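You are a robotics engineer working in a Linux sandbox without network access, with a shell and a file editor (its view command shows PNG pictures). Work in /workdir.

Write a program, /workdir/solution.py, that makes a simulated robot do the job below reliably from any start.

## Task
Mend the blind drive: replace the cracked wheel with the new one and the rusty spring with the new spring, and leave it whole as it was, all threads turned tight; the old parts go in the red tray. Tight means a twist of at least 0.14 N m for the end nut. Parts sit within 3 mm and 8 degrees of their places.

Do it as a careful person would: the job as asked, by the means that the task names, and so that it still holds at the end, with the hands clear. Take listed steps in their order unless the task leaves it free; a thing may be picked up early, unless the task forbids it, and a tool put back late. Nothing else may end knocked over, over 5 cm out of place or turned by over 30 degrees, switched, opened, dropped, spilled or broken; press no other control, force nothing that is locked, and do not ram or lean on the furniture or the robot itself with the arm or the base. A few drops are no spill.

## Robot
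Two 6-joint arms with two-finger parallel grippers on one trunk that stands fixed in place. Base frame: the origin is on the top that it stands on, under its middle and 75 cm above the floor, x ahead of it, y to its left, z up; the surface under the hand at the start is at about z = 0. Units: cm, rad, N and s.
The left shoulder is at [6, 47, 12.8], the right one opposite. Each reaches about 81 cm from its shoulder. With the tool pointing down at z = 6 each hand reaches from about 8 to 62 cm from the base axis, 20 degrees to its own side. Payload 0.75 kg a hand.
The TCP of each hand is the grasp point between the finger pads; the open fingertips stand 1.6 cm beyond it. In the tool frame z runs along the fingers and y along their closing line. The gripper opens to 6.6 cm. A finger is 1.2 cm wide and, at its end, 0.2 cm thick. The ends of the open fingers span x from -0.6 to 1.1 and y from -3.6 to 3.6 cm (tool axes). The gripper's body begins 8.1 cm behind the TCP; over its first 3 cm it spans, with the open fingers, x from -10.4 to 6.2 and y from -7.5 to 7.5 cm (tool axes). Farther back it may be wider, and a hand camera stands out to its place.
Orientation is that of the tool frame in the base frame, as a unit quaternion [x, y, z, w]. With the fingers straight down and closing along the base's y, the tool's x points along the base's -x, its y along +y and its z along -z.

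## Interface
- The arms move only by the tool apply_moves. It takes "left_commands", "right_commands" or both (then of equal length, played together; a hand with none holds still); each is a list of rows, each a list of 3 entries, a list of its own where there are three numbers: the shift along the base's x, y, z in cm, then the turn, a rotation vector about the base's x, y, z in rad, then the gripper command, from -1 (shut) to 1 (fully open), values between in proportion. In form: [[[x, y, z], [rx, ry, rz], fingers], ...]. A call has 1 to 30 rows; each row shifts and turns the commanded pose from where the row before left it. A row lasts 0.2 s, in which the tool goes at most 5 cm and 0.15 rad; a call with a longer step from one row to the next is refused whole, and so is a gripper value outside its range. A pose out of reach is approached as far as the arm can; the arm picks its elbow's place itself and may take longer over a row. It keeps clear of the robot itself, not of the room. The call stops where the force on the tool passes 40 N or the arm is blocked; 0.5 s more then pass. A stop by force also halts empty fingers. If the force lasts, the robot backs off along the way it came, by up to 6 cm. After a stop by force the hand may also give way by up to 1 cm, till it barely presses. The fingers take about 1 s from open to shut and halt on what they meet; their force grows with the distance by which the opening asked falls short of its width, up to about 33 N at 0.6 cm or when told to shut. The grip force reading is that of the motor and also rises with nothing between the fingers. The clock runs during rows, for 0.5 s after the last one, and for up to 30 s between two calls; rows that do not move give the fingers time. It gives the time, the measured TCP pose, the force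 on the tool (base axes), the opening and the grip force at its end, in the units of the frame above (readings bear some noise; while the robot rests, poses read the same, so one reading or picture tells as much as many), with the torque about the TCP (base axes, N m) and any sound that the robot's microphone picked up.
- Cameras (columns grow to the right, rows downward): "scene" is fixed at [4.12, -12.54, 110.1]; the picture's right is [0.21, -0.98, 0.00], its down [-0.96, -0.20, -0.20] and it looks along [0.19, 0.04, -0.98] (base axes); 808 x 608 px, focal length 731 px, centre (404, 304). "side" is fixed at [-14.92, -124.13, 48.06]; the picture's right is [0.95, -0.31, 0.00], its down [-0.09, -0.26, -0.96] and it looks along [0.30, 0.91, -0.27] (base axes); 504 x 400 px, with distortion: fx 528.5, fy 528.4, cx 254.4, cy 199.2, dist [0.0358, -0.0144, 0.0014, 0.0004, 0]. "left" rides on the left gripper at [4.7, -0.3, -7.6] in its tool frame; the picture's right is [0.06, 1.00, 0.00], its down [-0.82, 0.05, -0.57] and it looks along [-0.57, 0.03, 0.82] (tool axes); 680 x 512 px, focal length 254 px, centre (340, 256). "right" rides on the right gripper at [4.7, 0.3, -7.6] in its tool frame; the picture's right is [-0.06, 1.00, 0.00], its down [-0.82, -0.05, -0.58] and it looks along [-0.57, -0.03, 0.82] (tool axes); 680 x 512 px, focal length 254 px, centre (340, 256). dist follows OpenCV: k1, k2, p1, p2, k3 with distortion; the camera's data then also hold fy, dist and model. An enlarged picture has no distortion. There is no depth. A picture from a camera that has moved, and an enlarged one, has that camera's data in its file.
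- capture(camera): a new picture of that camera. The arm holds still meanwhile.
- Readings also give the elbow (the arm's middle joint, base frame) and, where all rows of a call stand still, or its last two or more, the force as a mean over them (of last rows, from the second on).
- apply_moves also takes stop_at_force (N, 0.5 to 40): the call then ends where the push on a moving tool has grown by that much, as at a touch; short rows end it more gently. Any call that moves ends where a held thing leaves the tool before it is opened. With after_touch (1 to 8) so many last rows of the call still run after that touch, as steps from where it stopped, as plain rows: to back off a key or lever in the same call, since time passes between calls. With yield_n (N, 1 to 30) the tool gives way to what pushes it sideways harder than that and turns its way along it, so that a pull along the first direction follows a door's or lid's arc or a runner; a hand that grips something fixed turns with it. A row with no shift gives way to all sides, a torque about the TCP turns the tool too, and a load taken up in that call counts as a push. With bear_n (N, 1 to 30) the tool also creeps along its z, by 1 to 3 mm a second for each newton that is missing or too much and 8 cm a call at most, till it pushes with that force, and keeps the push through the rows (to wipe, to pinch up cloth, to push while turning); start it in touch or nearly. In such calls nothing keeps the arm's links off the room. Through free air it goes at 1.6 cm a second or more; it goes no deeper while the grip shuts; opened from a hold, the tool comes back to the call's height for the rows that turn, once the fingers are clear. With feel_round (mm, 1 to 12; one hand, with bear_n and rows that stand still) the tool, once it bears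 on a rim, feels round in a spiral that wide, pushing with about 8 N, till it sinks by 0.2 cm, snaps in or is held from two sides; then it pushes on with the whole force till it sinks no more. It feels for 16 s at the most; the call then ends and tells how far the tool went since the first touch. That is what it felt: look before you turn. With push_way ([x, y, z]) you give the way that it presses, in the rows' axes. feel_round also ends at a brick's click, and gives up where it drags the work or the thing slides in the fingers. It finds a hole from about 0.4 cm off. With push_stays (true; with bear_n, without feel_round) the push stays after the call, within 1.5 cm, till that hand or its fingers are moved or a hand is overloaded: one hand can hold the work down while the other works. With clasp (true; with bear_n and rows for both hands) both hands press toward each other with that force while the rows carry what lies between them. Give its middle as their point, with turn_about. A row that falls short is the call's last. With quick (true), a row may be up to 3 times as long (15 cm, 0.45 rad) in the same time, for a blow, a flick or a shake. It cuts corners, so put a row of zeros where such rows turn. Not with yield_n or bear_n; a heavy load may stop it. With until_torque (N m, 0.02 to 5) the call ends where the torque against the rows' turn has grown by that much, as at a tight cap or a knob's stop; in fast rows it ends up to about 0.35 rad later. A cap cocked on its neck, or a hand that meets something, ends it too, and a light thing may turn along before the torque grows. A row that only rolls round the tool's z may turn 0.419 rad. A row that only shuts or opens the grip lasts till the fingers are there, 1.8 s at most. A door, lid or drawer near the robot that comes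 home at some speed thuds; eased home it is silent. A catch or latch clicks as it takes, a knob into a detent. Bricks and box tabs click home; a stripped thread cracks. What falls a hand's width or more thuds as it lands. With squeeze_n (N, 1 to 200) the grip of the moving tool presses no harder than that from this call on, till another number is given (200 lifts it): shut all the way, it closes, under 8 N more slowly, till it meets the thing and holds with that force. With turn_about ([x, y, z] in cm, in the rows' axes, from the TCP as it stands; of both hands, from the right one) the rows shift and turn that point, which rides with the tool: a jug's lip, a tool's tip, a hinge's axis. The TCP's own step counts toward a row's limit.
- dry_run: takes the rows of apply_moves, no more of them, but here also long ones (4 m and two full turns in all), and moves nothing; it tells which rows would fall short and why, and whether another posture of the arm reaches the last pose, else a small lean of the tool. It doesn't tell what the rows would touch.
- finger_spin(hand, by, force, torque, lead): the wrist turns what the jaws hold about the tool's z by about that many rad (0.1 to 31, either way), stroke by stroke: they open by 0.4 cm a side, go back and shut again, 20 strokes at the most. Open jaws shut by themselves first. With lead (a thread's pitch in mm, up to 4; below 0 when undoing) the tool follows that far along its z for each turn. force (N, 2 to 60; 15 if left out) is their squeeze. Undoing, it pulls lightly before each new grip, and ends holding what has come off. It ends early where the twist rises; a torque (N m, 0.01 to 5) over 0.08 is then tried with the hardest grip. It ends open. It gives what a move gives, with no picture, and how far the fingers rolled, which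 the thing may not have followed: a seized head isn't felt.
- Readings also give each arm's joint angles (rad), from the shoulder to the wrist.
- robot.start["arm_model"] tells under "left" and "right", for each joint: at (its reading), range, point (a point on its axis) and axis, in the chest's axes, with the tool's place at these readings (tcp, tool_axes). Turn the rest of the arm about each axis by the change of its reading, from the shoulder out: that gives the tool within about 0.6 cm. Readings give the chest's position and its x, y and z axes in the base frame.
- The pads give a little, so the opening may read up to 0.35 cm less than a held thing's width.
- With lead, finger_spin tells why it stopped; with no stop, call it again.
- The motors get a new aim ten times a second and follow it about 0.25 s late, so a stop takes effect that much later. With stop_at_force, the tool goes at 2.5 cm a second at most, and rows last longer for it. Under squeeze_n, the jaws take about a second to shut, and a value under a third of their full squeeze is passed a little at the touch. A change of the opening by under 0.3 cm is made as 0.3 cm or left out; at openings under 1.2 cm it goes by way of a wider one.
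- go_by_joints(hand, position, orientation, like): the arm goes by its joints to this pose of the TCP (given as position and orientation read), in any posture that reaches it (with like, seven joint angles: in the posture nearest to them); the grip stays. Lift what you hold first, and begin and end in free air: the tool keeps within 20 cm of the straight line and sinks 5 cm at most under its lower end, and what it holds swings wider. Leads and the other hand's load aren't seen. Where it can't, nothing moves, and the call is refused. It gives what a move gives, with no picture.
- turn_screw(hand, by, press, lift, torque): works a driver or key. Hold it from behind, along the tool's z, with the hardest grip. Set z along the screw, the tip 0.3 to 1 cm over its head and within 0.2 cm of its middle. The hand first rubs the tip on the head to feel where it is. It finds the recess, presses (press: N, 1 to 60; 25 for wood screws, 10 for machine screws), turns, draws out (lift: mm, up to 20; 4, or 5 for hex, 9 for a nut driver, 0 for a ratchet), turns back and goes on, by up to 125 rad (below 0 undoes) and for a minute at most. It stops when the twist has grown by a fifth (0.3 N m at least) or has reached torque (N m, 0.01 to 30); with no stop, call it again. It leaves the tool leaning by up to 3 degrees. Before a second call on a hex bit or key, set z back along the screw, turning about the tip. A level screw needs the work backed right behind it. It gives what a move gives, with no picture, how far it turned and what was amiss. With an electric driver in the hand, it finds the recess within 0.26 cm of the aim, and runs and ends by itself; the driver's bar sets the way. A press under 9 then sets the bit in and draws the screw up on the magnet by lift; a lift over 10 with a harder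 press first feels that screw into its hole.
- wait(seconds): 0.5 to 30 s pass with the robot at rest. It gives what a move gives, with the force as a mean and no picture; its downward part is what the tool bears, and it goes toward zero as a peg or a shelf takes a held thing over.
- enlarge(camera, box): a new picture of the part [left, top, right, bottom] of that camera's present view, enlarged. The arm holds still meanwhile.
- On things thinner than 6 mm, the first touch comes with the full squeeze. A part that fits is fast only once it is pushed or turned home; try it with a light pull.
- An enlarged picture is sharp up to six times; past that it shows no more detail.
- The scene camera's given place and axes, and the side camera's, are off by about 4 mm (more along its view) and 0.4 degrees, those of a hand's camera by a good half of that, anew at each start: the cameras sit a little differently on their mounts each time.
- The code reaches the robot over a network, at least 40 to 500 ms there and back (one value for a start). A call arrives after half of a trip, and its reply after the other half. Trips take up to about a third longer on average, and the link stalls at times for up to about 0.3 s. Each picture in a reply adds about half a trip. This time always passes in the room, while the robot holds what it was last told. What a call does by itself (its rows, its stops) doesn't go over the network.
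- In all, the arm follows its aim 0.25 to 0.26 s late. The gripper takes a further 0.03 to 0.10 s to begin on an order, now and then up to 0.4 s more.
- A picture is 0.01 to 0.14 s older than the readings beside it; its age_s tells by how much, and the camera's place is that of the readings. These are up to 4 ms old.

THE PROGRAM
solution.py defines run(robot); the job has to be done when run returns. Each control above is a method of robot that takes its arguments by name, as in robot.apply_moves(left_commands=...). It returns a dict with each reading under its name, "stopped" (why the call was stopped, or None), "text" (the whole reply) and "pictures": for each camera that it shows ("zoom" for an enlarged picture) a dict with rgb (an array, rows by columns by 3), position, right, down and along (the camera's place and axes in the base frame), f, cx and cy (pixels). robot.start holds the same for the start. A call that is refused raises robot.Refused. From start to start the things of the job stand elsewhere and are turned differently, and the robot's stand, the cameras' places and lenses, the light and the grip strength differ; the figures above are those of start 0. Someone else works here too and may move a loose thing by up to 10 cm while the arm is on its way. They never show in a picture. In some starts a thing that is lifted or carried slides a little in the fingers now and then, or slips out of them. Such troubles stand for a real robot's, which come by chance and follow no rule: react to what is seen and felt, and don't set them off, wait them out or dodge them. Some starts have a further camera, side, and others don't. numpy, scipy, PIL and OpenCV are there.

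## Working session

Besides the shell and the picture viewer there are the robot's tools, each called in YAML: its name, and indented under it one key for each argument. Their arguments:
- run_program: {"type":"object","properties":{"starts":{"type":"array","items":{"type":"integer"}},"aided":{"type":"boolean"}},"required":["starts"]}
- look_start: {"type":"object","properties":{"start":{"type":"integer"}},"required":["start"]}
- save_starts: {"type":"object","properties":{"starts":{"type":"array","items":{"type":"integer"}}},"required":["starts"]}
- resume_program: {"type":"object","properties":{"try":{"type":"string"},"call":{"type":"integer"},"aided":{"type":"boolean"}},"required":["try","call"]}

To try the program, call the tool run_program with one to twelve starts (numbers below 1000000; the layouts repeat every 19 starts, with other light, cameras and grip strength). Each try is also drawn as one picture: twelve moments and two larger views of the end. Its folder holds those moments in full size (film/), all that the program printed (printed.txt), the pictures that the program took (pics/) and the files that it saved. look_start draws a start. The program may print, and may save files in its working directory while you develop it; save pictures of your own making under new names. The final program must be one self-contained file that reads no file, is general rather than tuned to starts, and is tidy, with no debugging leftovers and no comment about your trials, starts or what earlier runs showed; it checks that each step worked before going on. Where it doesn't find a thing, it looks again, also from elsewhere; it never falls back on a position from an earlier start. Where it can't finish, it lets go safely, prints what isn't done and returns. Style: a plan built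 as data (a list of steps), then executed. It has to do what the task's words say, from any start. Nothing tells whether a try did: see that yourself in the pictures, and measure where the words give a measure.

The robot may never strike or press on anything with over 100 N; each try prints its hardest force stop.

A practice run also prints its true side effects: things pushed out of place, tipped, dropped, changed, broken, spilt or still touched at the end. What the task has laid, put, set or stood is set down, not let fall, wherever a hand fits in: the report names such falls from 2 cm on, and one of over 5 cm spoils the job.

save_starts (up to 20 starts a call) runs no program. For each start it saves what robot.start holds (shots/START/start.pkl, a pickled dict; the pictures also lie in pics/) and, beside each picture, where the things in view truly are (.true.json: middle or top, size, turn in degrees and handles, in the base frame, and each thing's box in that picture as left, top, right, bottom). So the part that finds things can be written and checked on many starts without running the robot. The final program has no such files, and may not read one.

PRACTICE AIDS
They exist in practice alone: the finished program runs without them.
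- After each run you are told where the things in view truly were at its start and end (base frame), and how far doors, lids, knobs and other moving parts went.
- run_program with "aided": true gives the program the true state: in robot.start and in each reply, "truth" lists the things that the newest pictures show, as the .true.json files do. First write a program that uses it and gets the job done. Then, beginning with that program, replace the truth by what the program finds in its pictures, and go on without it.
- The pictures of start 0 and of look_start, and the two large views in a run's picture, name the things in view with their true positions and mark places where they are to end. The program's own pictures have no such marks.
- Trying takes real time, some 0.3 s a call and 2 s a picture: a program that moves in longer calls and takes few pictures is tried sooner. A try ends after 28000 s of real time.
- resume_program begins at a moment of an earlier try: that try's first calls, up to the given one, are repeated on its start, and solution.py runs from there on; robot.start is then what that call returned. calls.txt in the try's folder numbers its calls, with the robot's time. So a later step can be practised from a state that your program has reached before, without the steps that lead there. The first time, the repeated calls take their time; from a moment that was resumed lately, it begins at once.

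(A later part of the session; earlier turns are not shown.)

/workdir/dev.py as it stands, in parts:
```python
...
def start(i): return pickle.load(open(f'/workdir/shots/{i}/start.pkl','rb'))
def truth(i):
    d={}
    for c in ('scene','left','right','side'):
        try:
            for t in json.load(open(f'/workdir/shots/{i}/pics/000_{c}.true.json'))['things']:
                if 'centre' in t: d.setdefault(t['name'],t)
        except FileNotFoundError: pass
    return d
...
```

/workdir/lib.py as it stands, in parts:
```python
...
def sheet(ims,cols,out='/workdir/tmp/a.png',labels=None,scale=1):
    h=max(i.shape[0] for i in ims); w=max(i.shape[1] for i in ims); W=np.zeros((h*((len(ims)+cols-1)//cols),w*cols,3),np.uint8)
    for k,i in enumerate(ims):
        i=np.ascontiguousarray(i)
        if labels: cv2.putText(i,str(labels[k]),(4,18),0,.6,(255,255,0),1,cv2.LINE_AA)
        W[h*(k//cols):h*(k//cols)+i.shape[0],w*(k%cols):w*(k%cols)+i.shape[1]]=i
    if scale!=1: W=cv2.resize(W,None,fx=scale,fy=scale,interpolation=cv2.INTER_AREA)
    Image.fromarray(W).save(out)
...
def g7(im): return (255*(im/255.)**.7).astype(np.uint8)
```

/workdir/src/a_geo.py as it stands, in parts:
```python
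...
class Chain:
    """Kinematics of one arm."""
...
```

```bash
cd /workdir && cat ex3.py ex4.py fake0.py
```

```text
def run(robot):
    robot=Recorder(robot,7)
    live=robot.start; robot.start=pickle.load(open('/workdir/shots/0/start.pkl','rb'))
    a=Arm(robot,'left'); a.note(live); C=Calibration([a],shift(37.3,15.5,.6)@spin(np.radians(-89)))
    tubes=[(1.85,4,7.7),(1.5,7.7,10.1)]
    def see(tag,reach=1.5,zoom=True):
        pic=a.look(apply(C.block,BLOCK_CORNERS) if zoom else None); G=inv(a.camera)@C.block
        fit=pic.lock(block_outline(tubes),G,reach,(2,2,2,.1,.1,.1),11,np.radians([-6,-3,0,3,6]),(.96,1,1.04))
        if fit.support>.6: C.update(a,fit)
        print(tag,'%.2f'%fit.support,step_between(G@shift(z=10),fit.pose@shift(z=10))*[10,10,10,57,57,57]); keep(tag,a,pic,block=C.block)
    def over(z,yaw=0): return pointing_down(C.block[:3,3]+[0,0,z],yaw)
    def go(G,**k):
        a.move(G,**k); print('  go',gap(a.hand,G)*[10,10,10,57,57,57],a.band*1e3,a.sag*1e3)
    a.take_charge(1); see('first',5,False)
    go(over(16,.5)); see('b'); go(over(14,-1.8)); see('c')
    yaw=-1.8+(-2.85-a.joints[5]); go(over(13.5,yaw)); see('d')
    for z in (12.5,11.7,11,10.43,10.43): go(over(z,yaw),pace=.5)
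    a.set_fingers(3.8); see('e'); go(over(10.43,yaw))
    a.set_fingers(0); print('shut',a.opening,gap(a.hand,over(10.43,yaw))*10); C.doubt_block(.1,.01); see('shut')
    save(robot,a=a,C=C)
    e6=np.eye(6)[5]
    for k in range(14):
        a.send([a.aim+e6*(.015 if k<10 else .05)]); print('twist',round(a.twist,3),round((a.aim-a.joints)[5],3),round(a.joints[5],3),robot.log[-1][3]['left_wrist_torque'])
    def lifted(aim,dz): return a.chain.solve(shift(z=dz)@a.chain.place(aim),aim)
    def roll(by):
        keep_aim=a.aim
        try: a.send([a.aim+e6*by])
        except robot.Refused as e: print(e); a.aim=keep_aim; a.send([a.aim+e6*by],quick=True)
    try:
        P=a.chain.place(a.aim); a.note(robot.apply_moves(left_commands=[[[0,0,0.01],(-P[:3,2]*.4).tolist(),-1]])); a.aim=lifted(a.aim+e6*.4,.01); print('roll with shift accepted')
    except robot.Refused as e: print(e)
    for stroke in range(7):
        z0=a.hand[2,3]; go(pose(pointing_down([0,0,0],yaw_of(a.hand))[:3,:3],a.hand[:3,3]+[0,0,.06]),free=False)
        left=2.85-a.aim[5]; print('left',left)
        for k in range(3):
            roll(left/3); a.send([lifted(a.aim,.04)]*2); print(' part',gap(a.hand,over(10.43,yaw_of(a.hand)))*[10,10,10,57,57,57],a.opening,round(a.twist,2))
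        z1=a.hand[2,3]; back=a.aim; a.send([lifted(a.aim,.35)]*3); rose=a.hand[2,3]-z1
        print('stroke',stroke,'rose',round(z1-z0,2),'pull',round(rose,2),robot.log[-1][3]['left_wrist_force'])
        C.doubt_block(.2,.02); see('pulled')
        save(robot,a=a,C=C)
        if rose>.25: break
        a.send([back]*2); a.set_fingers(4.0); roll(-2.85-a.aim[5]); C.doubt_block(.1,.01); see('open')
        go(over(10.43+.11*(stroke+1),yaw)); go(over(10.43+.11*(stroke+1),yaw)); a.set_fingers(0)
def run(robot):
    robot=Recorder(robot,145)
    S=restore('/workdir/runs/009_start0/s145.pkl'); a,C=S['a'],S['C']; a.robot=robot
    a.send([a.aim]*2,[-1,-1])
    tubes=[(1.85,4,7.7),(1.5,7.7,8.7)]
    def see(tag,reach=1.5):
        pic=a.look(apply(C.block,BLOCK_CORNERS)); G=inv(a.camera)@C.block
        fit=pic.lock(block_outline(tubes),G,reach,(2,2,2,.1,.1,.1),11,np.radians([-3,0,3]),(.97,1,1.03))
        if fit.support>.55: C.update(a,fit)
        print(tag,'%.2f'%fit.support,step_between(G@shift(z=10),fit.pose@shift(z=10))*[10,10,10,57,57,57]); keep(tag,a,pic,block=C.block)
    def close(tag,T,r,h):
        pic=a.look(apply(T,[(x,y,z) for x in(-r,r) for y in(-r,r) for z in(0,h)]),6); keep(tag,a,pic,block=C.block,part=T)
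    def over(z,yaw=0): return pointing_down(C.block[:3,3]+[0,0,z],yaw)
    def go(*G,**k):
        a.move(*G,**k); print('  go',gap(a.hand,G[-1])*[10,10,10,57,57,57])
    parts=[('nut',9.4,1.4,1.45,.1,(23,27)),('collar',7.7,.9,1.3,.2,(23,18)),('adapter',4.2,3.5,1.8,2.0,(22,9)),('spring',5.4,1.8,.9,.5,(32,1)),('wheel',2.8,2.6,2.4,1.35,(33,28))]
    for name,z0,h,r,tip,spot in parts:
        zt=z0+tip+FINGER_END; yaw=yaw_of(a.hand)
        if name!='nut':
            go(over(17),over(14)); C.doubt_block(.2,.01); see(name+' above')
            go(over(zt+2.2),pace=1.5); close(name+' on pin',C.block@shift(z=z0),r,h)
            a.set_fingers(2*(1.3 if name=='wheel' else r)+1.2); go(over(zt+1),pace=.6); go(over(zt+.3),pace=.6); go(over(zt),pace=.6); a.set_fingers(0,squeeze_n=20); yaw=0
        print(name,'opening',a.opening); held=inv(a.hand)@C.block@shift(z=z0)
        save(robot,a=a,C=C)
        z=zt
        while z<zt+PIN_TOP-z0+.5:
            z+=1.0 if z<zt+1.5 else 2.0; go(over(z,yaw),pace=.8,free=False)
        tubes={'nut':tubes,'collar':tubes[:1],'adapter':[(1.3,3.8,5.4),(.9,5.4,7.2)],'spring':[(1.3,3.8,5.4)],'wheel':[]}[name]
        go(over(z+1,0)); C.doubt_block(.2,.01); see(name+' lifted'); close(name+' held',a.hand@held,r,h)
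        zs=MAT+tip+FINGER_END
        go(pointing_down([*spot,a.hand[2,3]],0),pointing_down([*spot,zs+2],0)); go(pointing_down([*spot,zs+.6],0),pace=.7)
        for dz in(.1,-.2,-.5): go(pointing_down([*spot,zs+dz],0),pace=.5,free=False)
        T=a.hand@held; print(' set at',T[:3,3]); a.set_fingers(a.opening+1.2)
        go(pointing_down([*spot,zs+3],0),pace=1); close(name+' parked',T,r+.3,h)
        a.set_fingers(6.6); go(pointing_down([spot[0]-3,spot[1],zs+7],0)); close(name+' far',T,r+.5,h)
        go(pointing_down([*spot,17],0))
    go(over(14)); see('bare'); close('pin',C.block@shift(z=7),1,3.3)
    go(pointing_down(C.block[:3,3]+[-7,0,9],0)); close('pin side',C.block@shift(z=7),1,3.3); see('bare side')
    go(pointing_down(C.block[:3,3]+[-7,0,15],0))
    save(robot,a=a,C=C)
# crash check only: perfect arm, canned picture
import sys,os,runpy; sys.path.insert(0,'/workdir')
from lib import *
class Fake:
    class Refused(Exception): pass
    def __init__(s):
        s.start=start(0); s.K={h:Chain(s.start,h) for h in('left','right')}; s.q={h:s.K[h].rest for h in s.K}; s.cmd={h:s.K[h].tool for h in s.K}; s.g={h:1 for h in s.K}
        s.M={h:inv(Picture.of(s.start['pictures'][h]).told)@s.K[h].tool for h in s.K}
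    def step(s,h):
        K=s.K[h]; a=K.solve(s.cmd[h],s.q[h]); assert (a>K.range[:,0]).all() and (a<K.range[:,1]).all(),a
        a=K.solve(s.cmd[h]@pose(rot(np.random.randn(3)*.002)),a)-np.array([0,-18,-8,0,-2,0])*1e-3; b=np.array([6.5,11,8,2,2,6])*1e-3
        s.q[h]=np.clip(s.q[h],a-b,a+b)
    def reply(s):
        r=dict(stopped=None,text='')
        for h in s.K:
            s.step(h); T=s.K[h].place(s.q[h])
            r.update({h+'_position':T[:3,3],h+'_orientation':Rotation.from_matrix(T[:3,:3]).as_quat(),h+'_joint angles':np.insert(s.q[h],2,0),h+'_opening':max(3.3*(s.g[h]+1),2.5),h+'_wrist_torque':[0,0,0],h+'_wrist_force':[0,0,0],h+'_gripper_force':0})
        return r
    def apply_moves(s,left_commands=None,right_commands=None,**k):
        for h,rows in(('left',left_commands),('right',right_commands)):
            if rows is None: continue
            assert 1<=len(rows)<=30; json.dumps(rows)
            for d,w,g in rows:
                assert norm(d)<=5 and (norm(w)<=.15 or k.get('quick') or norm(w)<=.419 and norm(np.cross(w,s.cmd[h][:3,2]))<.002) and -1<=g<=1
                s.cmd[h]=pose(rot(w)@s.cmd[h][:3,:3],s.cmd[h][:3,3]+d); s.g[h]=g; s.step(h)
        return s.reply()
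    def go_by_joints(s,hand,position,orientation): s.cmd[hand]=pose(Rotation.from_quat(orientation).as_matrix(),position); return s.reply()
    def wait(s,**k): return s.reply()
    def finger_spin(s,**k): return s.reply()
    def capture(s,camera,box=None):
        d=dict(s.start['pictures'][camera])
        if camera in s.K: T=s.K[camera].place(s.q[camera])@inv(s.M[camera]); d.update(position=T[:3,3],right=T[:3,0],down=T[:3,1],along=T[:3,2])
        return dict(pictures={camera:d,'zoom':d})
    enlarge=capture
os.makedirs('/tmp/fk',exist_ok=True); os.chdir('/tmp/fk')
import types; m=types.ModuleType('sol'); sys.modules['sol']=m; exec(compile(open('/workdir/solution.py').read(),'/workdir/solution.py','exec'),m.__dict__)
f=Fake(); f.start=dict(f.start)
if len(sys.argv)>1:
    S=m.restore(sys.argv[1])
    for a in S.get('arms',[S.get('a')]): f.cmd[a.side]=a.chain.place(a.aim); f.q[a.side]=a.joints
m.run(f)
```

```bash
cd /workdir && cat dev.py && cat runs/010_start0/printed.txt | head -150 && cat shots/0/pics/000_scene.true.json | head -c 3000; ls shots/0 shots/0/pics runs/010_start0
```

```text
import json,pickle,numpy as np,cv2
from PIL import Image
def load(f):
    f=f.replace('.png','')
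    p=json.load(open(f+'.json'))
    p={k:(np.array(v,float) if isinstance(v,list) else v) for k,v in p.items()}
    p['rgb']=np.array(Image.open(f+'.png').convert('RGB'))
    return p
def start(i): return pickle.load(open(f'/workdir/shots/{i}/start.pkl','rb'))
def truth(i):
    d={}
    for c in ('scene','left','right','side'):
        try:
            for t in json.load(open(f'/workdir/shots/{i}/pics/000_{c}.true.json'))['things']:
                if 'centre' in t: d.setdefault(t['name'],t)
        except FileNotFoundError: pass
    return d
def back(p,uv,z):
    d=p['along']+p['right']*(uv[0]-p['cx'])/p['f']+p['down']*(uv[1]-p['cy'])/p['f']
    return p['position']+d*(z-p['position'][2])/d[2]
def up(im,s=2,g=0.7):
    im=(255*(im/255.)**g).astype(np.uint8)
    return cv2.resize(im,None,fx=s,fy=s,interpolation=cv2.INTER_CUBIC)
nut opening 2.76
  go [ 0.63 -0.57 -1.47  0.17  0.2   0.22]
  go [-0.27  0.16 -1.42 -0.03  0.04  0.26]
  go [-0.77 -0.69  0.72  0.06  0.02  0.12]
nut lifted 0.85 [-0.29  0.28  0.48 -0.15 -0.03 -0.04]
  go [-0.68 -1.87  2.05 -0.17  0.13 -0.1 ]
  go [-0.61  0.7   0.26  0.06 -0.23  0.29]
  go [-0.31  0.39  0.26  0.03 -0.18  0.35]
  go [ 0.2   0.26  2.63 -0.09 -0.15  0.22]
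  go [ 0.2   0.16  5.43 -0.09 -0.15  0.22]
 set at [23.15 27.09  0.35]
  go [ 1.03 -0.16  1.1  -0.35 -0.38  0.12]
  go [ 1.97  1.03  0.09 -0.18 -0.26  0.29]
  go [-1.74  0.09 -0.9  -0.09  0.3   0.27]
  go [ 1.82  0.21 -2.4   0.08  0.28  0.01]
collar above 0.98 [ 0.23  0.23 -0.13 -0.06 -0.02 -0.04]
  go [-0.61 -0.43 -1.79  0.03  0.17 -0.28]
  go [-0.15 -0.2   0.11  0.   -0.03 -0.17]
  go [ 0.68  0.58 -0.86  0.1   0.22  0.09]
  go [ 0.23  0.76 -0.09 -0.02  0.23  0.17]
collar opening 2.49
  go [-0.18  0.2  -2.36  0.11  0.07  0.15]
  go [-0.25  0.36 -2.56  0.14  0.17  0.15]
  go [-0.58  0.83 -1.89  0.07  0.01  0.04]
  go [-0.56  0.65 -2.52 -0.03 -0.13  0.14]
collar lifted 0.89 [-0.17  0.12  0.13 -0.08  0.04  0.05]
  go [-0.3  -2.8   3.07 -0.3   0.12 -0.06]
  go [ 0.35  0.63 -0.43 -0.15  0.03  0.1 ]
  go [-0.21  1.54 -0.7   0.41  0.39  0.18]
  go [0.24 0.61 1.94 0.18 0.28 0.17]
  go [ 0.63 -0.32  4.16 -0.17  0.19  0.15]
 set at [23.06 18.02  0.55]
  go [ 0.02 -0.19  0.95  0.08  0.29  0.27]
  go [ 0.48 -0.16  1.16 -0.49 -0.29  0.09]
  go [-0.07  2.42 -1.61  0.05  0.24  0.25]
  go [ 0.19 -0.56 -1.24  0.2   0.23 -0.23]
adapter above 0.99 [ 0.3   0.03 -0.07 -0.01 -0.05 -0.06]
  go [-0.46  0.3  -0.38  0.11 -0.04 -0.01]
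  go [ 0.24 -0.26  0.21  0.08  0.11  0.1 ]
  go [ 0.63 -0.52  0.32  0.06  0.02  0.02]
  go [-0.32  0.47 -0.15  0.16  0.15 -0.13]
adapter opening 3.51
  go [-0.32  0.05 -2.96  0.19  0.47 -0.04]
  go [ 0.47 -0.69 -2.36  0.22  0.31  0.08]
  go [ 0.48 -0.1  -2.26  0.27  0.15 -0.04]
  go [ 0.54 -0.03 -0.9   0.2   0.11 -0.02]
  go [ 0.18 -0.3  -1.4   0.24  0.18  0.11]
  go [ 0.18 -0.2  -1.33  0.13  0.06  0.  ]
adapter lifted 0.72 [-0.52  0.27  0.17 -0.13  0.03  0.07]
  go [-2.2  -0.19 -1.85  0.1   0.02 -0.28]
  go [ 0.96 -1.    1.05 -0.37  0.01 -0.06]
  go [ 0.81 -0.61  0.15 -0.39  0.05 -0.01]
  go [ 0.7  -0.71  2.35 -0.39  0.05 -0.02]
  go [ 0.69 -0.61  5.26 -0.39  0.05 -0.02]
 set at [22.09  8.98  0.71]
  go [ 1.34 -0.26  1.66 -0.21 -0.13  0.08]
  go [ 0.76  0.36  0.2  -0.07 -0.14  0.12]
  go [ 0.23 -0.66  0.98  0.05  0.1   0.09]
  go [-1.    1.23 -1.82  0.21  0.35 -0.26]
spring above 0.95 [ 0.47 -0.06 -0.4  -0.    0.02 -0.07]
  go [ 1.29 -0.38  2.   -0.03 -0.05 -0.02]
  go [-0.93  0.21 -0.61 -0.19 -0.11 -0.21]
  go [-1.9   1.42 -2.92  0.48  0.47 -0.27]
  go [ 0.73 -0.86 -0.18 -0.11 -0.21  0.05]
spring opening 1.71
  go [ 0.37 -0.34 -1.43  0.16  0.32  0.28]
  go [ 0.82 -1.   -1.1  -0.04  0.07  0.15]
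  go [ 1.06 -0.16 -1.01  0.36  0.24  0.06]
  go [0.91 0.   0.02 0.18 0.09 0.07]
  go [ 0.73  0.23 -0.09  0.19  0.07  0.07]
spring lifted 0.91 [-0.03  0.02  0.23 -0.02  0.01  0.02]
  go [-1.15 -0.85  1.77 -0.25 -0.09  0.11]
  go [-0.25 -0.04 -0.94 -0.04 -0.16 -0.04]
  go [ 0.41  0.38 -0.96  0.3  -0.04  0.05]
  go [ 0.51  0.48  2.04  0.3  -0.04  0.05]
  go [ 1.61 -1.35  4.77 -0.39 -0.24  0.02]
 set at [32.08  0.89  0.6 ]
  go [ 0.3   1.82 -6.03  0.69  0.47  0.31]
  go [0.88 0.72 0.03 0.28 0.06 0.05]
  go [ 0.45  0.78  1.15 -0.18 -0.07  0.26]
  go [ 1.14  0.13  0.37 -0.16 -0.25 -0.01]
wheel above 0.97 [ 0.18 -0.05 -0.08 -0.02 -0.01 -0.  ]
  go [ 0.99 -0.45  0.28  0.15 -0.01 -0.  ]
  go [-0.62 -0.46  1.23 -0.12 -0.09  0.08]
  go [-0.3  -0.24  0.3  -0.27 -0.15 -0.12]
  go [ 0.72 -0.17  0.2  -0.28 -0.13 -0.15]
wheel opening 2.7
  go [ 0.69 -0.44  0.79  0.11  0.03 -0.02]
  go [ 0.85 -0.38  0.85  0.03 -0.13  0.2 ]
  go [ 1.08 -0.42  0.47  0.21  0.04  0.2 ]
  go [-0.04  0.47  0.33  0.14 -0.01  0.19]
  go [-0.4   0.94  0.19  0.07 -0.04  0.07]
  go [-0.67  1.16  0.39  0.08 -0.06  0.08]
wheel lifted 0.66 [-0.37  0.09  0.37 -0.05 -0.11  0.  ]
  go [-0.16  0.46  0.4   0.14  0.08 -0.11]
  go [-0.27 -0.7   0.12 -0.31 -0.08  0.17]
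  go [ 0.76  0.22 -0.18  0.   -0.07  0.24]
  go [ 0.61 -0.6   1.79 -0.12  0.06  0.23]
  go [ 1.23 -0.92  4.48 -0.13 -0.16 -0.23]
 set at [33.03 27.92  0.54]
  go [ 1.83 -1.48  2.54 -0.25 -0.19 -0.1 ]
  go [-2.06 -0.41  1.21 -0.02 -0.19  0.2 ]
  go [ 1.4  -0.95 -2.28  0.08  0.3   0.12]
  go [ 0.09  1.78 -1.99  0.33  0.22 -0.03]
bare 0.92 [-0.01 -0.26 -0.    0.01  0.01 -0.04]
  go [ 2.58 -1.62  2.43 -0.04 -0.14  0.18]
bare side 0.86 [ 0.99 -0.03  0.1   0.16 -0.05 -0.09]
  go [-0.45  1.47 -2.05  0.02  0.02  0.  ]
{"time_s": 0.0, "things": [{"name": "blind bracket block", "centre": [37.3, 15.5, 5.8], "size": [14.0, 10.0, 10.3], "yaw": -89.0, "tilt": 0, "foot_top_z": [0.6, 10.9], "box": [213, 165, 318, 246]}, {"name": "chain guard", "centre": [37.3, 15.5, 3.9], "size": [5.7, 5.7, 1.5], "yaw": -89.0, "tilt": 0, "foot_top_z": [3.1, 4.6], "box": [244, 182, 283, 220]}, {"name": "new wheel", "centre": [13.9, 19.0, 1.8], "size": [4.8, 4.8, 2.6], "yaw": -159.0, "tilt": 14, "foot_top_z": [-0.2, 3.8], "box": [189, 330, 223, 363]}, {"name": "new spring", "centre": [26.2, -0.7, 1.5], "size": [1.8, 1.8, 1.8], "yaw": 13.0, "tilt": 0, "foot_top_z": [0.6, 2.4], "box": [347, 289, 359, 303]}, {"name": "tube adapter", "centre": [37.3, 15.5, 6.5], "size": [3.6, 3.6, 3.6], "yaw": -89.0, "tilt": 0, "foot_top_z": [4.8, 8.3], "box": [246, 181, 275, 210]}, {"name": "brass collar", "centre": [37.3, 15.5, 8.8], "size": [2.6, 2.6, 0.9], "yaw": -89.0, "tilt": 0, "foot_top_z": [8.3, 9.2], "box": [252, 187, 267, 199]}, {"name": "end nut", "centre": [37.3, 15.5, 10.0], "size": [2.9, 2.9, 1.4], "yaw": -89.0, "tilt": 0, "foot_top_z": [9.3, 10.7], "box": [245, 175, 267, 197]}, {"name": "cracked wheel", "centre": [37.3, 15.5, 4.7], "size": [4.8, 4.8, 2.6], "yaw": -89.0, "tilt": 0, "foot_top_z": [3.4, 6.0], "box":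 [247, 186, 280, 215]}, {"name": "red tray", "top": [19.6, -28.3, 1.0], "size": [12.2, 9.2], "yaw": -93.0}, {"name": "square bowl", "centre": [48.3, 55.8, 17.1], "size": [9.4, 9.4, 4.4], "yaw": -68.0, "tilt": 0, "foot_top_z": [14.9, 19.3]}, {"name": "square bowl", "centre": [54.0, -44.1, 2.2], "size": [9.4, 9.4, 4.4], "yaw": -82.0, "tilt": 0, "foot_top_z": [0.0, 4.4], "box": [637, 147, 700, 207]}, {"name": "wire rack", "centre": [52.0, 63.8, 8.6], "size": [33.0, 21.1, 17.1], "yaw": -80.0, "tilt": 0, "foot_top_z": [0.0, 17.1], "box": [57, 0, 112, 129]}, {"name": "square bowl", "centre": [45.4, 68.5, 17.2], "size": [9.4, 9.4, 4.4], "yaw": -86.0, "tilt": 179, "foot_top_z": [14.9, 19.5]}, {"name": "red tray", "centre": [19.6, -28.3, 1.7], "size": [13.0, 10.0, 2.2], "yaw": -93.0, "tilt": 0, "foot_top_z": [0.6, 2.8], "box": [475, 333, 576, 420]}, {"name": "square bowl", "centre": [54.8, 69.9, 17.1], "size": [9.4, 9.4, 4.4], "yaw": -71.0, "tilt": 180, "foot_top_z": [14.9, 19.3]}]}runs/010_start0:
calls.txt
film
film.png
log.pkl
pics
printed.txt
s146.pkl
s172.pkl
s199.pkl
s228.pkl
s256.pkl
s283.pkl
solution.py
v001.pkl
v002.pkl
v003.pkl
v004.pkl
v005.pkl
v006.pkl
v007.pkl
v008.pkl
v009.pkl
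v010.pkl
v011.pkl
v012.pkl
v013.pkl
v014.pkl
v015.pkl
v016.pkl
v017.pkl
v018.pkl
v019.pkl
v020.pkl
v021.pkl
v022.pkl
v023.pkl
v024.pkl
v025.pkl
v026.pkl
v027.pkl
v028.pkl
v029.pkl
v030.pkl
v031.pkl
v032.pkl

shots/0:
pics
start.pkl

shots/0/pics:
000_left.json
000_left.png
000_left.true.json
000_right.json
000_right.png
000_right.true.json
000_scene.json
000_scene.png
000_scene.true.json
000_side.json
000_side.png
000_side.true.json
```

View /workdir/start0/pics/000_scene.png

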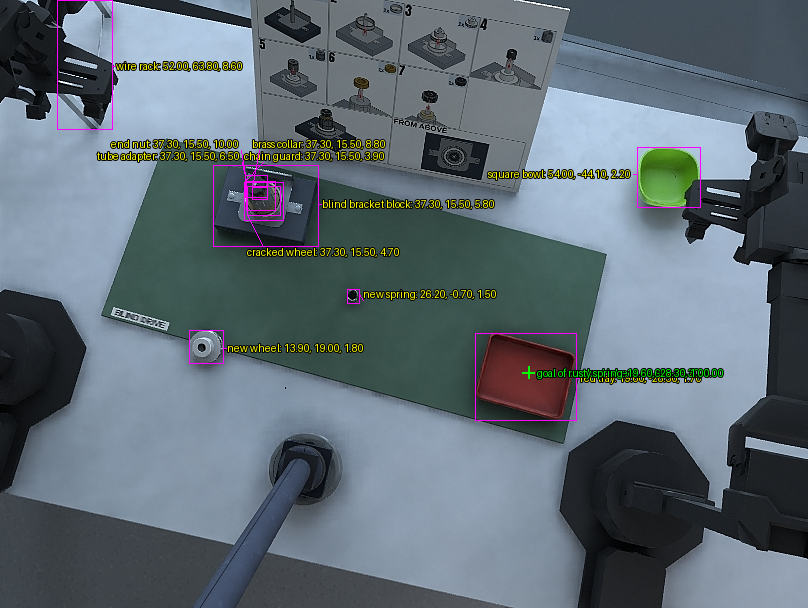

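```bash
cd /workdir && cat tmp/t7.py; ls tmp | head -50; python3 -c "
from lib import *
for i in range(19):
    s=start(i); t=truth(i)
    print(i, list(s['pictures']), np.round(s['pictures']['scene']['position']), np.round(s['left_position']), np.round(s['right_position']), np.round(s['chest position'],1), [ (k,t[k]['centre'][:2]) for k in t if k not in ('blind bracket block','chain guard','new wheel','new spring','tube adapter','brass collar','end nut','cracked wheel','red tray','rusty spring')])
print(Chain(start(0),'left').range)
"
```

```text
import sys; sys.path.insert(0,'/workdir')
from lib import *
from scipy.optimize import least_squares
V=views('010_start0'); V9=views('009_start0')
def lobed(r,z,a,a2=0):
    t=(np.arange(120)+.5)/120*2*np.pi; R=r+a*np.cos(10*t)+a2*np.cos(20*t); dR=-10*a*np.sin(10*t)-20*a2*np.sin(20*t); c,s=np.cos(t),np.sin(t)
    return np.c_[R*c,R*s,z+0*t,unit(np.c_[dR*c-R*s,dR*s+R*c]),0*t]
M=dict(
 nut=dict(c=[[.43,1.4]],l=[[1.33,1.4,.07,0],[1.35,0.03,.08,0]],solids=[(1.25,0,1.4,.43)],fl=[]),
 collar=dict(c=[[1.24,.9],[1.3,.83],[.72,.9],[.64,.82],[1.3,.06],[.64,.06]],solids=[(1.28,0.06,.82,.64)],fl=[(1.3,.1,.8)]),
 adapter=dict(c=[[1.67,3.5],[.63,3.5],[1.7,0]],solids=[(1.66,0,3.5)],fl=[]),
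 spring=dict(c=[[.9,1.68],[.7,1.7],[.9,.1]],solids=[(.88,.1,1.68,.7)],fl=[(.9,.2,1.6)]),
 wheel=dict(c=[[1.28,2.6],[.63,2.6],[2.39,1.0],[2.39,0.03],[1.3,1.0]],solids=[(1.28,1,2.6),(2.38,0,1.)],fl=[(1.3,1.1,2.5)]))
Z0=dict(nut=8.7,collar=7.7,adapter=4.2,spring=5.4,wheel=2.8)
def edges(m,eye):
    return np.vstack([arc(*c,count=60) for c in m['c']]+[lobed(*l) for l in m.get('l',[])]+[flanks(eye,*f) for f in m['fl']])
def vis(m,eye,E,pin):
    h=np.zeros(len(E),bool)
    for s in m['solids']+pin: h|=behind_tube(eye,E[:,:3],*s)
    return ~h
ims=[];lab=[]
for name,m in M.items():
    W=[]
    for v in V:
        if v['tag'].split()[0]==name and 'part' in v: W.append([v,v['part'],v['tag'].split()[1]])
    if name=='nut': W+=[[v,v['block']@shift(z=8.7),'on'] for v in V9[1:5]]
    for w in W:
        v,T,kind=w; pin=[(.6,0,8.4-Z0[name]),(.42,0,10.3-Z0[name])] if kind=='on' else []
        if kind=='on' and name=='wheel': pin.append((2.85,-1,1.15,2.5))
        out=lambda eye,pin=pin:(lambda E:E[vis(m,eye,E,pin)])(edges(m,eye))
        f=v['pic'].lock(out,inv(v['camera'])@T,.5,(.5,.5,.5,.02,.02,.3 if name=='nut' else .001),30,np.arange(8)*np.pi/40 if name=='nut' else (0,),(.98,1,1.02))
        w+=[f.pose,out,pin,f]
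    for it in range(4):
        obs=[]
        for v,T,kind,P,out,pin,f in W:
            eye=inv(P)[:3,3]; E=edges(m,eye); pic=v['pic']; pts=apply(P,E[:,:3]); px=pic.project(pts); al=unit(pic.project(pts+1e-3*E[:,3:]@P[:3,:3].T)-px); n=al[:,::-1]*[-1,1]
            R=[6,5,3,3][it]; o,s=pic.edges_across(px,n,R+1); b=(np.sqrt(np.minimum(s,25))*np.exp(-.5*(o/R)**2)).argmax(1); i=np.arange(len(E)); ok=vis(m,eye,E,pin)&pic.shows(px)&(s[i,b]>1.5)
            obs.append((ok,px+n*o[i,b][:,None],n,eye))
        x0=np.concatenate([np.ravel(m['c']),np.ravel(m.get('l',[]))]); k=len(x0); nc=2*len(m['c'])
        def mk(x): return dict(m,c=x[:nc].reshape(-1,2).tolist(),l=x[nc:k].reshape(-1,4).tolist())
        def res(x):
            r=[(x[:k]-x0)*10,[(x[1]-x0[1])*300]]
            for j,(w,(ok,uv,n,eye)) in enumerate(zip(W,obs)):
                P=nudged(w[3],x[k+6*j:k+6*j+6]); E=edges(mk(x),eye); d=((w[0]['pic'].project(apply(P,E[ok,:3]))-uv[ok])*n[ok]).sum(1)
                r.append(.5*np.sign(d)*np.sqrt(np.log1p(d**2))); Tw=w[0]['camera']@P; r.append([x[k+6*j+5]*10])
                if w[2]=='on': r.append([(Tw[2,3]-w[1][2,3])/.01,Tw[0,2]/.003,Tw[1,2]/.003])
                elif w[2]!='held': r.append([(Tw[2,3]-.6)/.05,Tw[0,2]/.005,Tw[1,2]/.005])
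            return np.concatenate(r)
        x=least_squares(res,np.r_[x0,np.zeros(6*len(W))],max_nfev=15).x; m.update(mk(x))
        for j,w in enumerate(W): w[3]=nudged(w[3],x[k+6*j:k+6*j+6])
    print(name,np.round(m['c'],3).tolist(),np.round(m['l'],3).tolist())
    for v,T,kind,P,out,pin,f in W:
        f=v['pic'].lock(out,inv(v['camera'])@T,.5,(.5,.5,.5,.05,.05,.3 if name=='nut' else .001),30,np.arange(8)*np.pi/40 if name=='nut' else (0,),(.98,1,1.02))
        Tw=v['camera']@f.pose; print('  ',kind,'%.2f'%f.support,(Tw[:3,3]-T[:3,3]).round(2),'z %.2f'%Tw[2,3],np.degrees(Tw[:2,2]).round(1))
        if kind in('held','parked'): ims.append(draw(v['pic'],out,f.pose)); lab.append(v['tag'])
sheet(ims,4,labels=lab,scale=.65)
a.png
an1.py
b.png
ba.pkl
m0.png
m1.png
m2.png
p1.py
p2.py
t1.py
t2.py
t3.py
t4.py
t5.py
t6.py
t7.py
0 ['scene', 'right', 'left', 'side'] [  4. -13. 110.] [38. 37. 23.] [ 40. -47.  20.] [ 0.  -0.  12.8] [('square bowl', [48.3, 55.8]), ('wire rack', [52.0, 63.8])]
1 ['scene', 'right', 'left', 'side'] [ 5. -8. 97.] [39. 33. 27.] [35. -5. 23.] [ 0.   0.  12.8] [('blind drive leaflet', [61.2, 5.3]), ('green work board', [33.1, 16.6]), ('square bowl', [51.1, 66.3])]
2 ['scene', 'right', 'left', 'side'] [-8.  9. 97.] [31. 28. 32.] [28. -3. 23.] [-0.   0.  12.8] [('green work board', [33.1, 10.2]), ('blind drive leaflet', [62.3, 10.6]), ('square bowl', [52.4, 59.6])]
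3 ['scene', 'right', 'left', 'side'] [  6.  -4. 105.] [27.  9. 28.] [ 34. -25.  27.] [ 0.  -0.  12.8] [('green work board', [28.5, 1.0]), ('blind drive leaflet', [57.2, 0.4]), ('square bowl', [50.1, -49.4])]
4 ['scene', 'right', 'left', 'side'] [ -6. -34. 131.] [35.  5. 23.] [ 37. -27.  23.] [-0.  -0.  12.8] [('green work board', [32.6, 3.1]), ('blind drive leaflet', [61.4, 9.5]), ('square bowl', [55.6, -43.4])]
5 ['scene', 'right', 'left', 'side'] [  4. -26.  97.] [34. 10. 23.] [ 31. -16.  23.] [ 0.   0.  12.8] [('green work board', [29.0, -2.7]), ('blind drive leaflet', [56.4, -2.7]), ('square bowl', [54.7, -42.5])]
6 ['scene', 'right', 'left', 'side'] [-38.  73.  90.] [29. 21. 28.] [34. -7. 23.] [-0.   0.  12.8] [('green work board', [32.6, 4.6]), ('blind drive leaflet', [61.9, 2.7]), ('square bowl', [43.5, 59.5])]
7 ['scene', 'right', 'left', 'side'] [-12.   8. 102.] [39. 32. 27.] [35. -6. 23.] [ 0.   0.  12.8] [('green work board', [32.8, 8.6]), ('square bowl', [47.0, 61.3]), ('blind drive leaflet', [62.7, 12.0]), ('wire rack', [49.6, 69.8])]
8 ['scene', 'right', 'left', 'side'] [ -1. -15.  98.] [39. 31. 23.] [34. -8. 23.] [ 0.  -0.  12.8] [('green work board', [33.1, 8.1]), ('blind drive leaflet', [61.6, 15.1])]
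9 ['scene', 'right', 'left', 'side'] [-15.  23. 130.] [32. 15. 23.] [34. -8. 23.] [-0.   0.  12.8] [('green work board', [32.8, 5.9]), ('blind drive leaflet', [60.5, 5.3]), ('square bowl', [58.9, -37.7])]
10 ['scene', 'right', 'left', 'side'] [ 71. -41.  76.] [29.  3. 23.] [ 30. -29.  33.] [ 0.  -0.  12.8] [('green work board', [29.3, 0.1]), ('blind drive leaflet', [57.2, 5.3]), ('square bowl', [54.9, -42.4])]
11 ['scene', 'right', 'left', 'side'] [  1. -25.  99.] [31. 17. 23.] [ 34. -10.  23.] [ 0.  -0.  12.8] [('green work board', [34.0, 5.2]), ('blind drive leaflet', [61.8, 5.0]), ('square bowl', [46.2, 58.4])]
12 ['scene', 'right', 'left', 'side'] [  2.  -7. 102.] [35.  7. 23.] [ 35. -22.  23.] [-0.   0.  12.8] [('green work board', [30.5, 3.6]), ('blind drive leaflet', [58.8, 4.2]), ('square bowl', [59.1, -46.7])]
13 ['scene', 'right', 'left', 'side'] [-9. -9. 98.] [31. 18. 23.] [ 33. -12.  27.] [ 0.  -0.  12.8] [('green work board', [27.6, 3.9]), ('blind drive leaflet', [56.8, -0.9]), ('square bowl', [44.0, 57.8])]
14 ['scene', 'right', 'left', 'side'] [ -9.  26. 131.] [33. 13. 23.] [ 31. -17.  28.] [-0.  -0.  12.8] [('green work board', [28.6, 0.8]), ('blind drive leaflet', [56.8, 0.0]), ('square bowl', [45.3, 50.2])]
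15 ['scene', 'right', 'left', 'side'] [ 17.   8. 103.] [31. 17. 23.] [ 33. -13.  23.] [-0.   0.  12.8] [('green work board', [26.7, 1.6]), ('blind drive leaflet', [57.1, 0.8]), ('square bowl', [49.0, 50.3])]
16 ['scene', 'right', 'left', 'side'] [ 3. -4. 98.] [27. 23. 31.] [29. -0. 23.] [ 0.  -0.  12.8] [('green work board', [27.1, -0.3]), ('blind drive leaflet', [57.0, 2.2]), ('square bowl', [44.8, 50.3])]
17 ['scene', 'right', 'left', 'side'] [ 3.  1. 99.] [33. 26. 23.] [28. -7. 25.] [-0.  -0.  12.8] [('green work board', [34.1, 4.3]), ('blind drive leaflet', [61.6, -0.9]), ('square bowl', [48.9, 60.7])]
18 ['scene', 'right', 'left', 'side'] [-5.  0. 99.] [33. 25. 23.] [ 34. -10.  23.] [ 0.   0.  12.8] [('green work board', [33.1, 7.6]), ('blind drive leaflet', [62.2, 7.3]), ('square bowl', [49.6, 60.5])]
[[-3.054  3.054]
 [-1.815  1.222]
 [ 0.035  3.107]
 [-3.054  3.054]
 [-1.833  2.199]
 [-3.054  3.054]]
```

View /workdir/runs/010_start0/film.png

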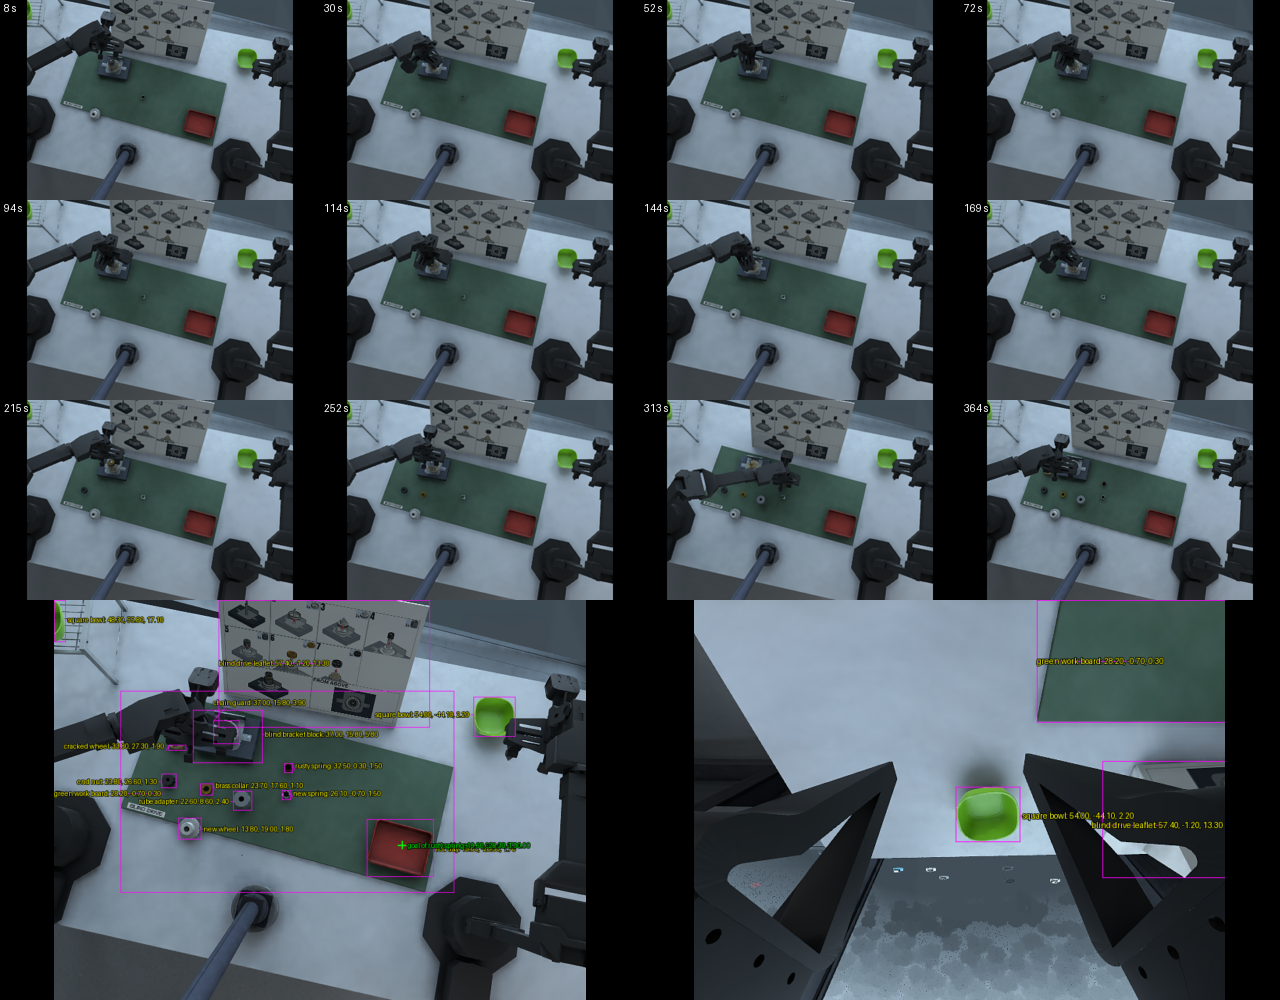

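```bash
cd /workdir && python3 -c "
from lib import *
sheet([g7(start(i)['pictures']['scene']['rgb']) for i in (6,10,4,15)],2,labels=[6,10,4,15])
print(start(0)['pictures']['scene'].keys()); print(start(0).keys())
"; cat runs/002_start0/calls.txt | head -20; ls runs/00*/pics | head -40
```

```text
dict_keys(['position', 'right', 'down', 'along', 'f', 'cx', 'cy', 'age_s', 'rgb'])
dict_keys(['stopped', 'text', 'time_s', 'left_position', 'left_orientation', 'left_wrist_force', 'left_wrist_torque', 'left_opening', 'left_gripper_force', 'left_joint angles', 'left_elbow', 'right_position', 'right_orientation', 'right_wrist_force', 'right_wrist_torque', 'right_opening', 'right_gripper_force', 'right_joint angles', 'right_elbow', 'chest position', 'chest axes', 'pictures', 'arm_model'])
1 0.1 s enlarge
2 0.3 s enlarge
3 0.6 s enlarge
4 0.8 s enlarge
5 1.0 s enlarge
6 1.3 s enlarge
7 1.5 s enlarge
8 1.7 s enlarge
9 1.9 s enlarge
10 2.2 s enlarge
runs/002_start0/pics:
000_left.json
000_left.png
000_right.json
000_right.png
000_scene.json
000_scene.png
000_side.json
000_side.png
001_zoom.json
001_zoom.png
002_zoom.json
002_zoom.png
003_zoom.json
003_zoom.png
004_zoom.json
004_zoom.png
005_zoom.json
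005_zoom.png
006_zoom.json
006_zoom.png
007_zoom.json
007_zoom.png
008_zoom.json
008_zoom.png
009_zoom.json
009_zoom.png
010_zoom.json
010_zoom.png

runs/003_start0/pics:
000_left.json
000_left.png
000_right.json
000_right.png
000_scene.json
000_scene.png
000_side.json
000_side.png
003_left.json
```

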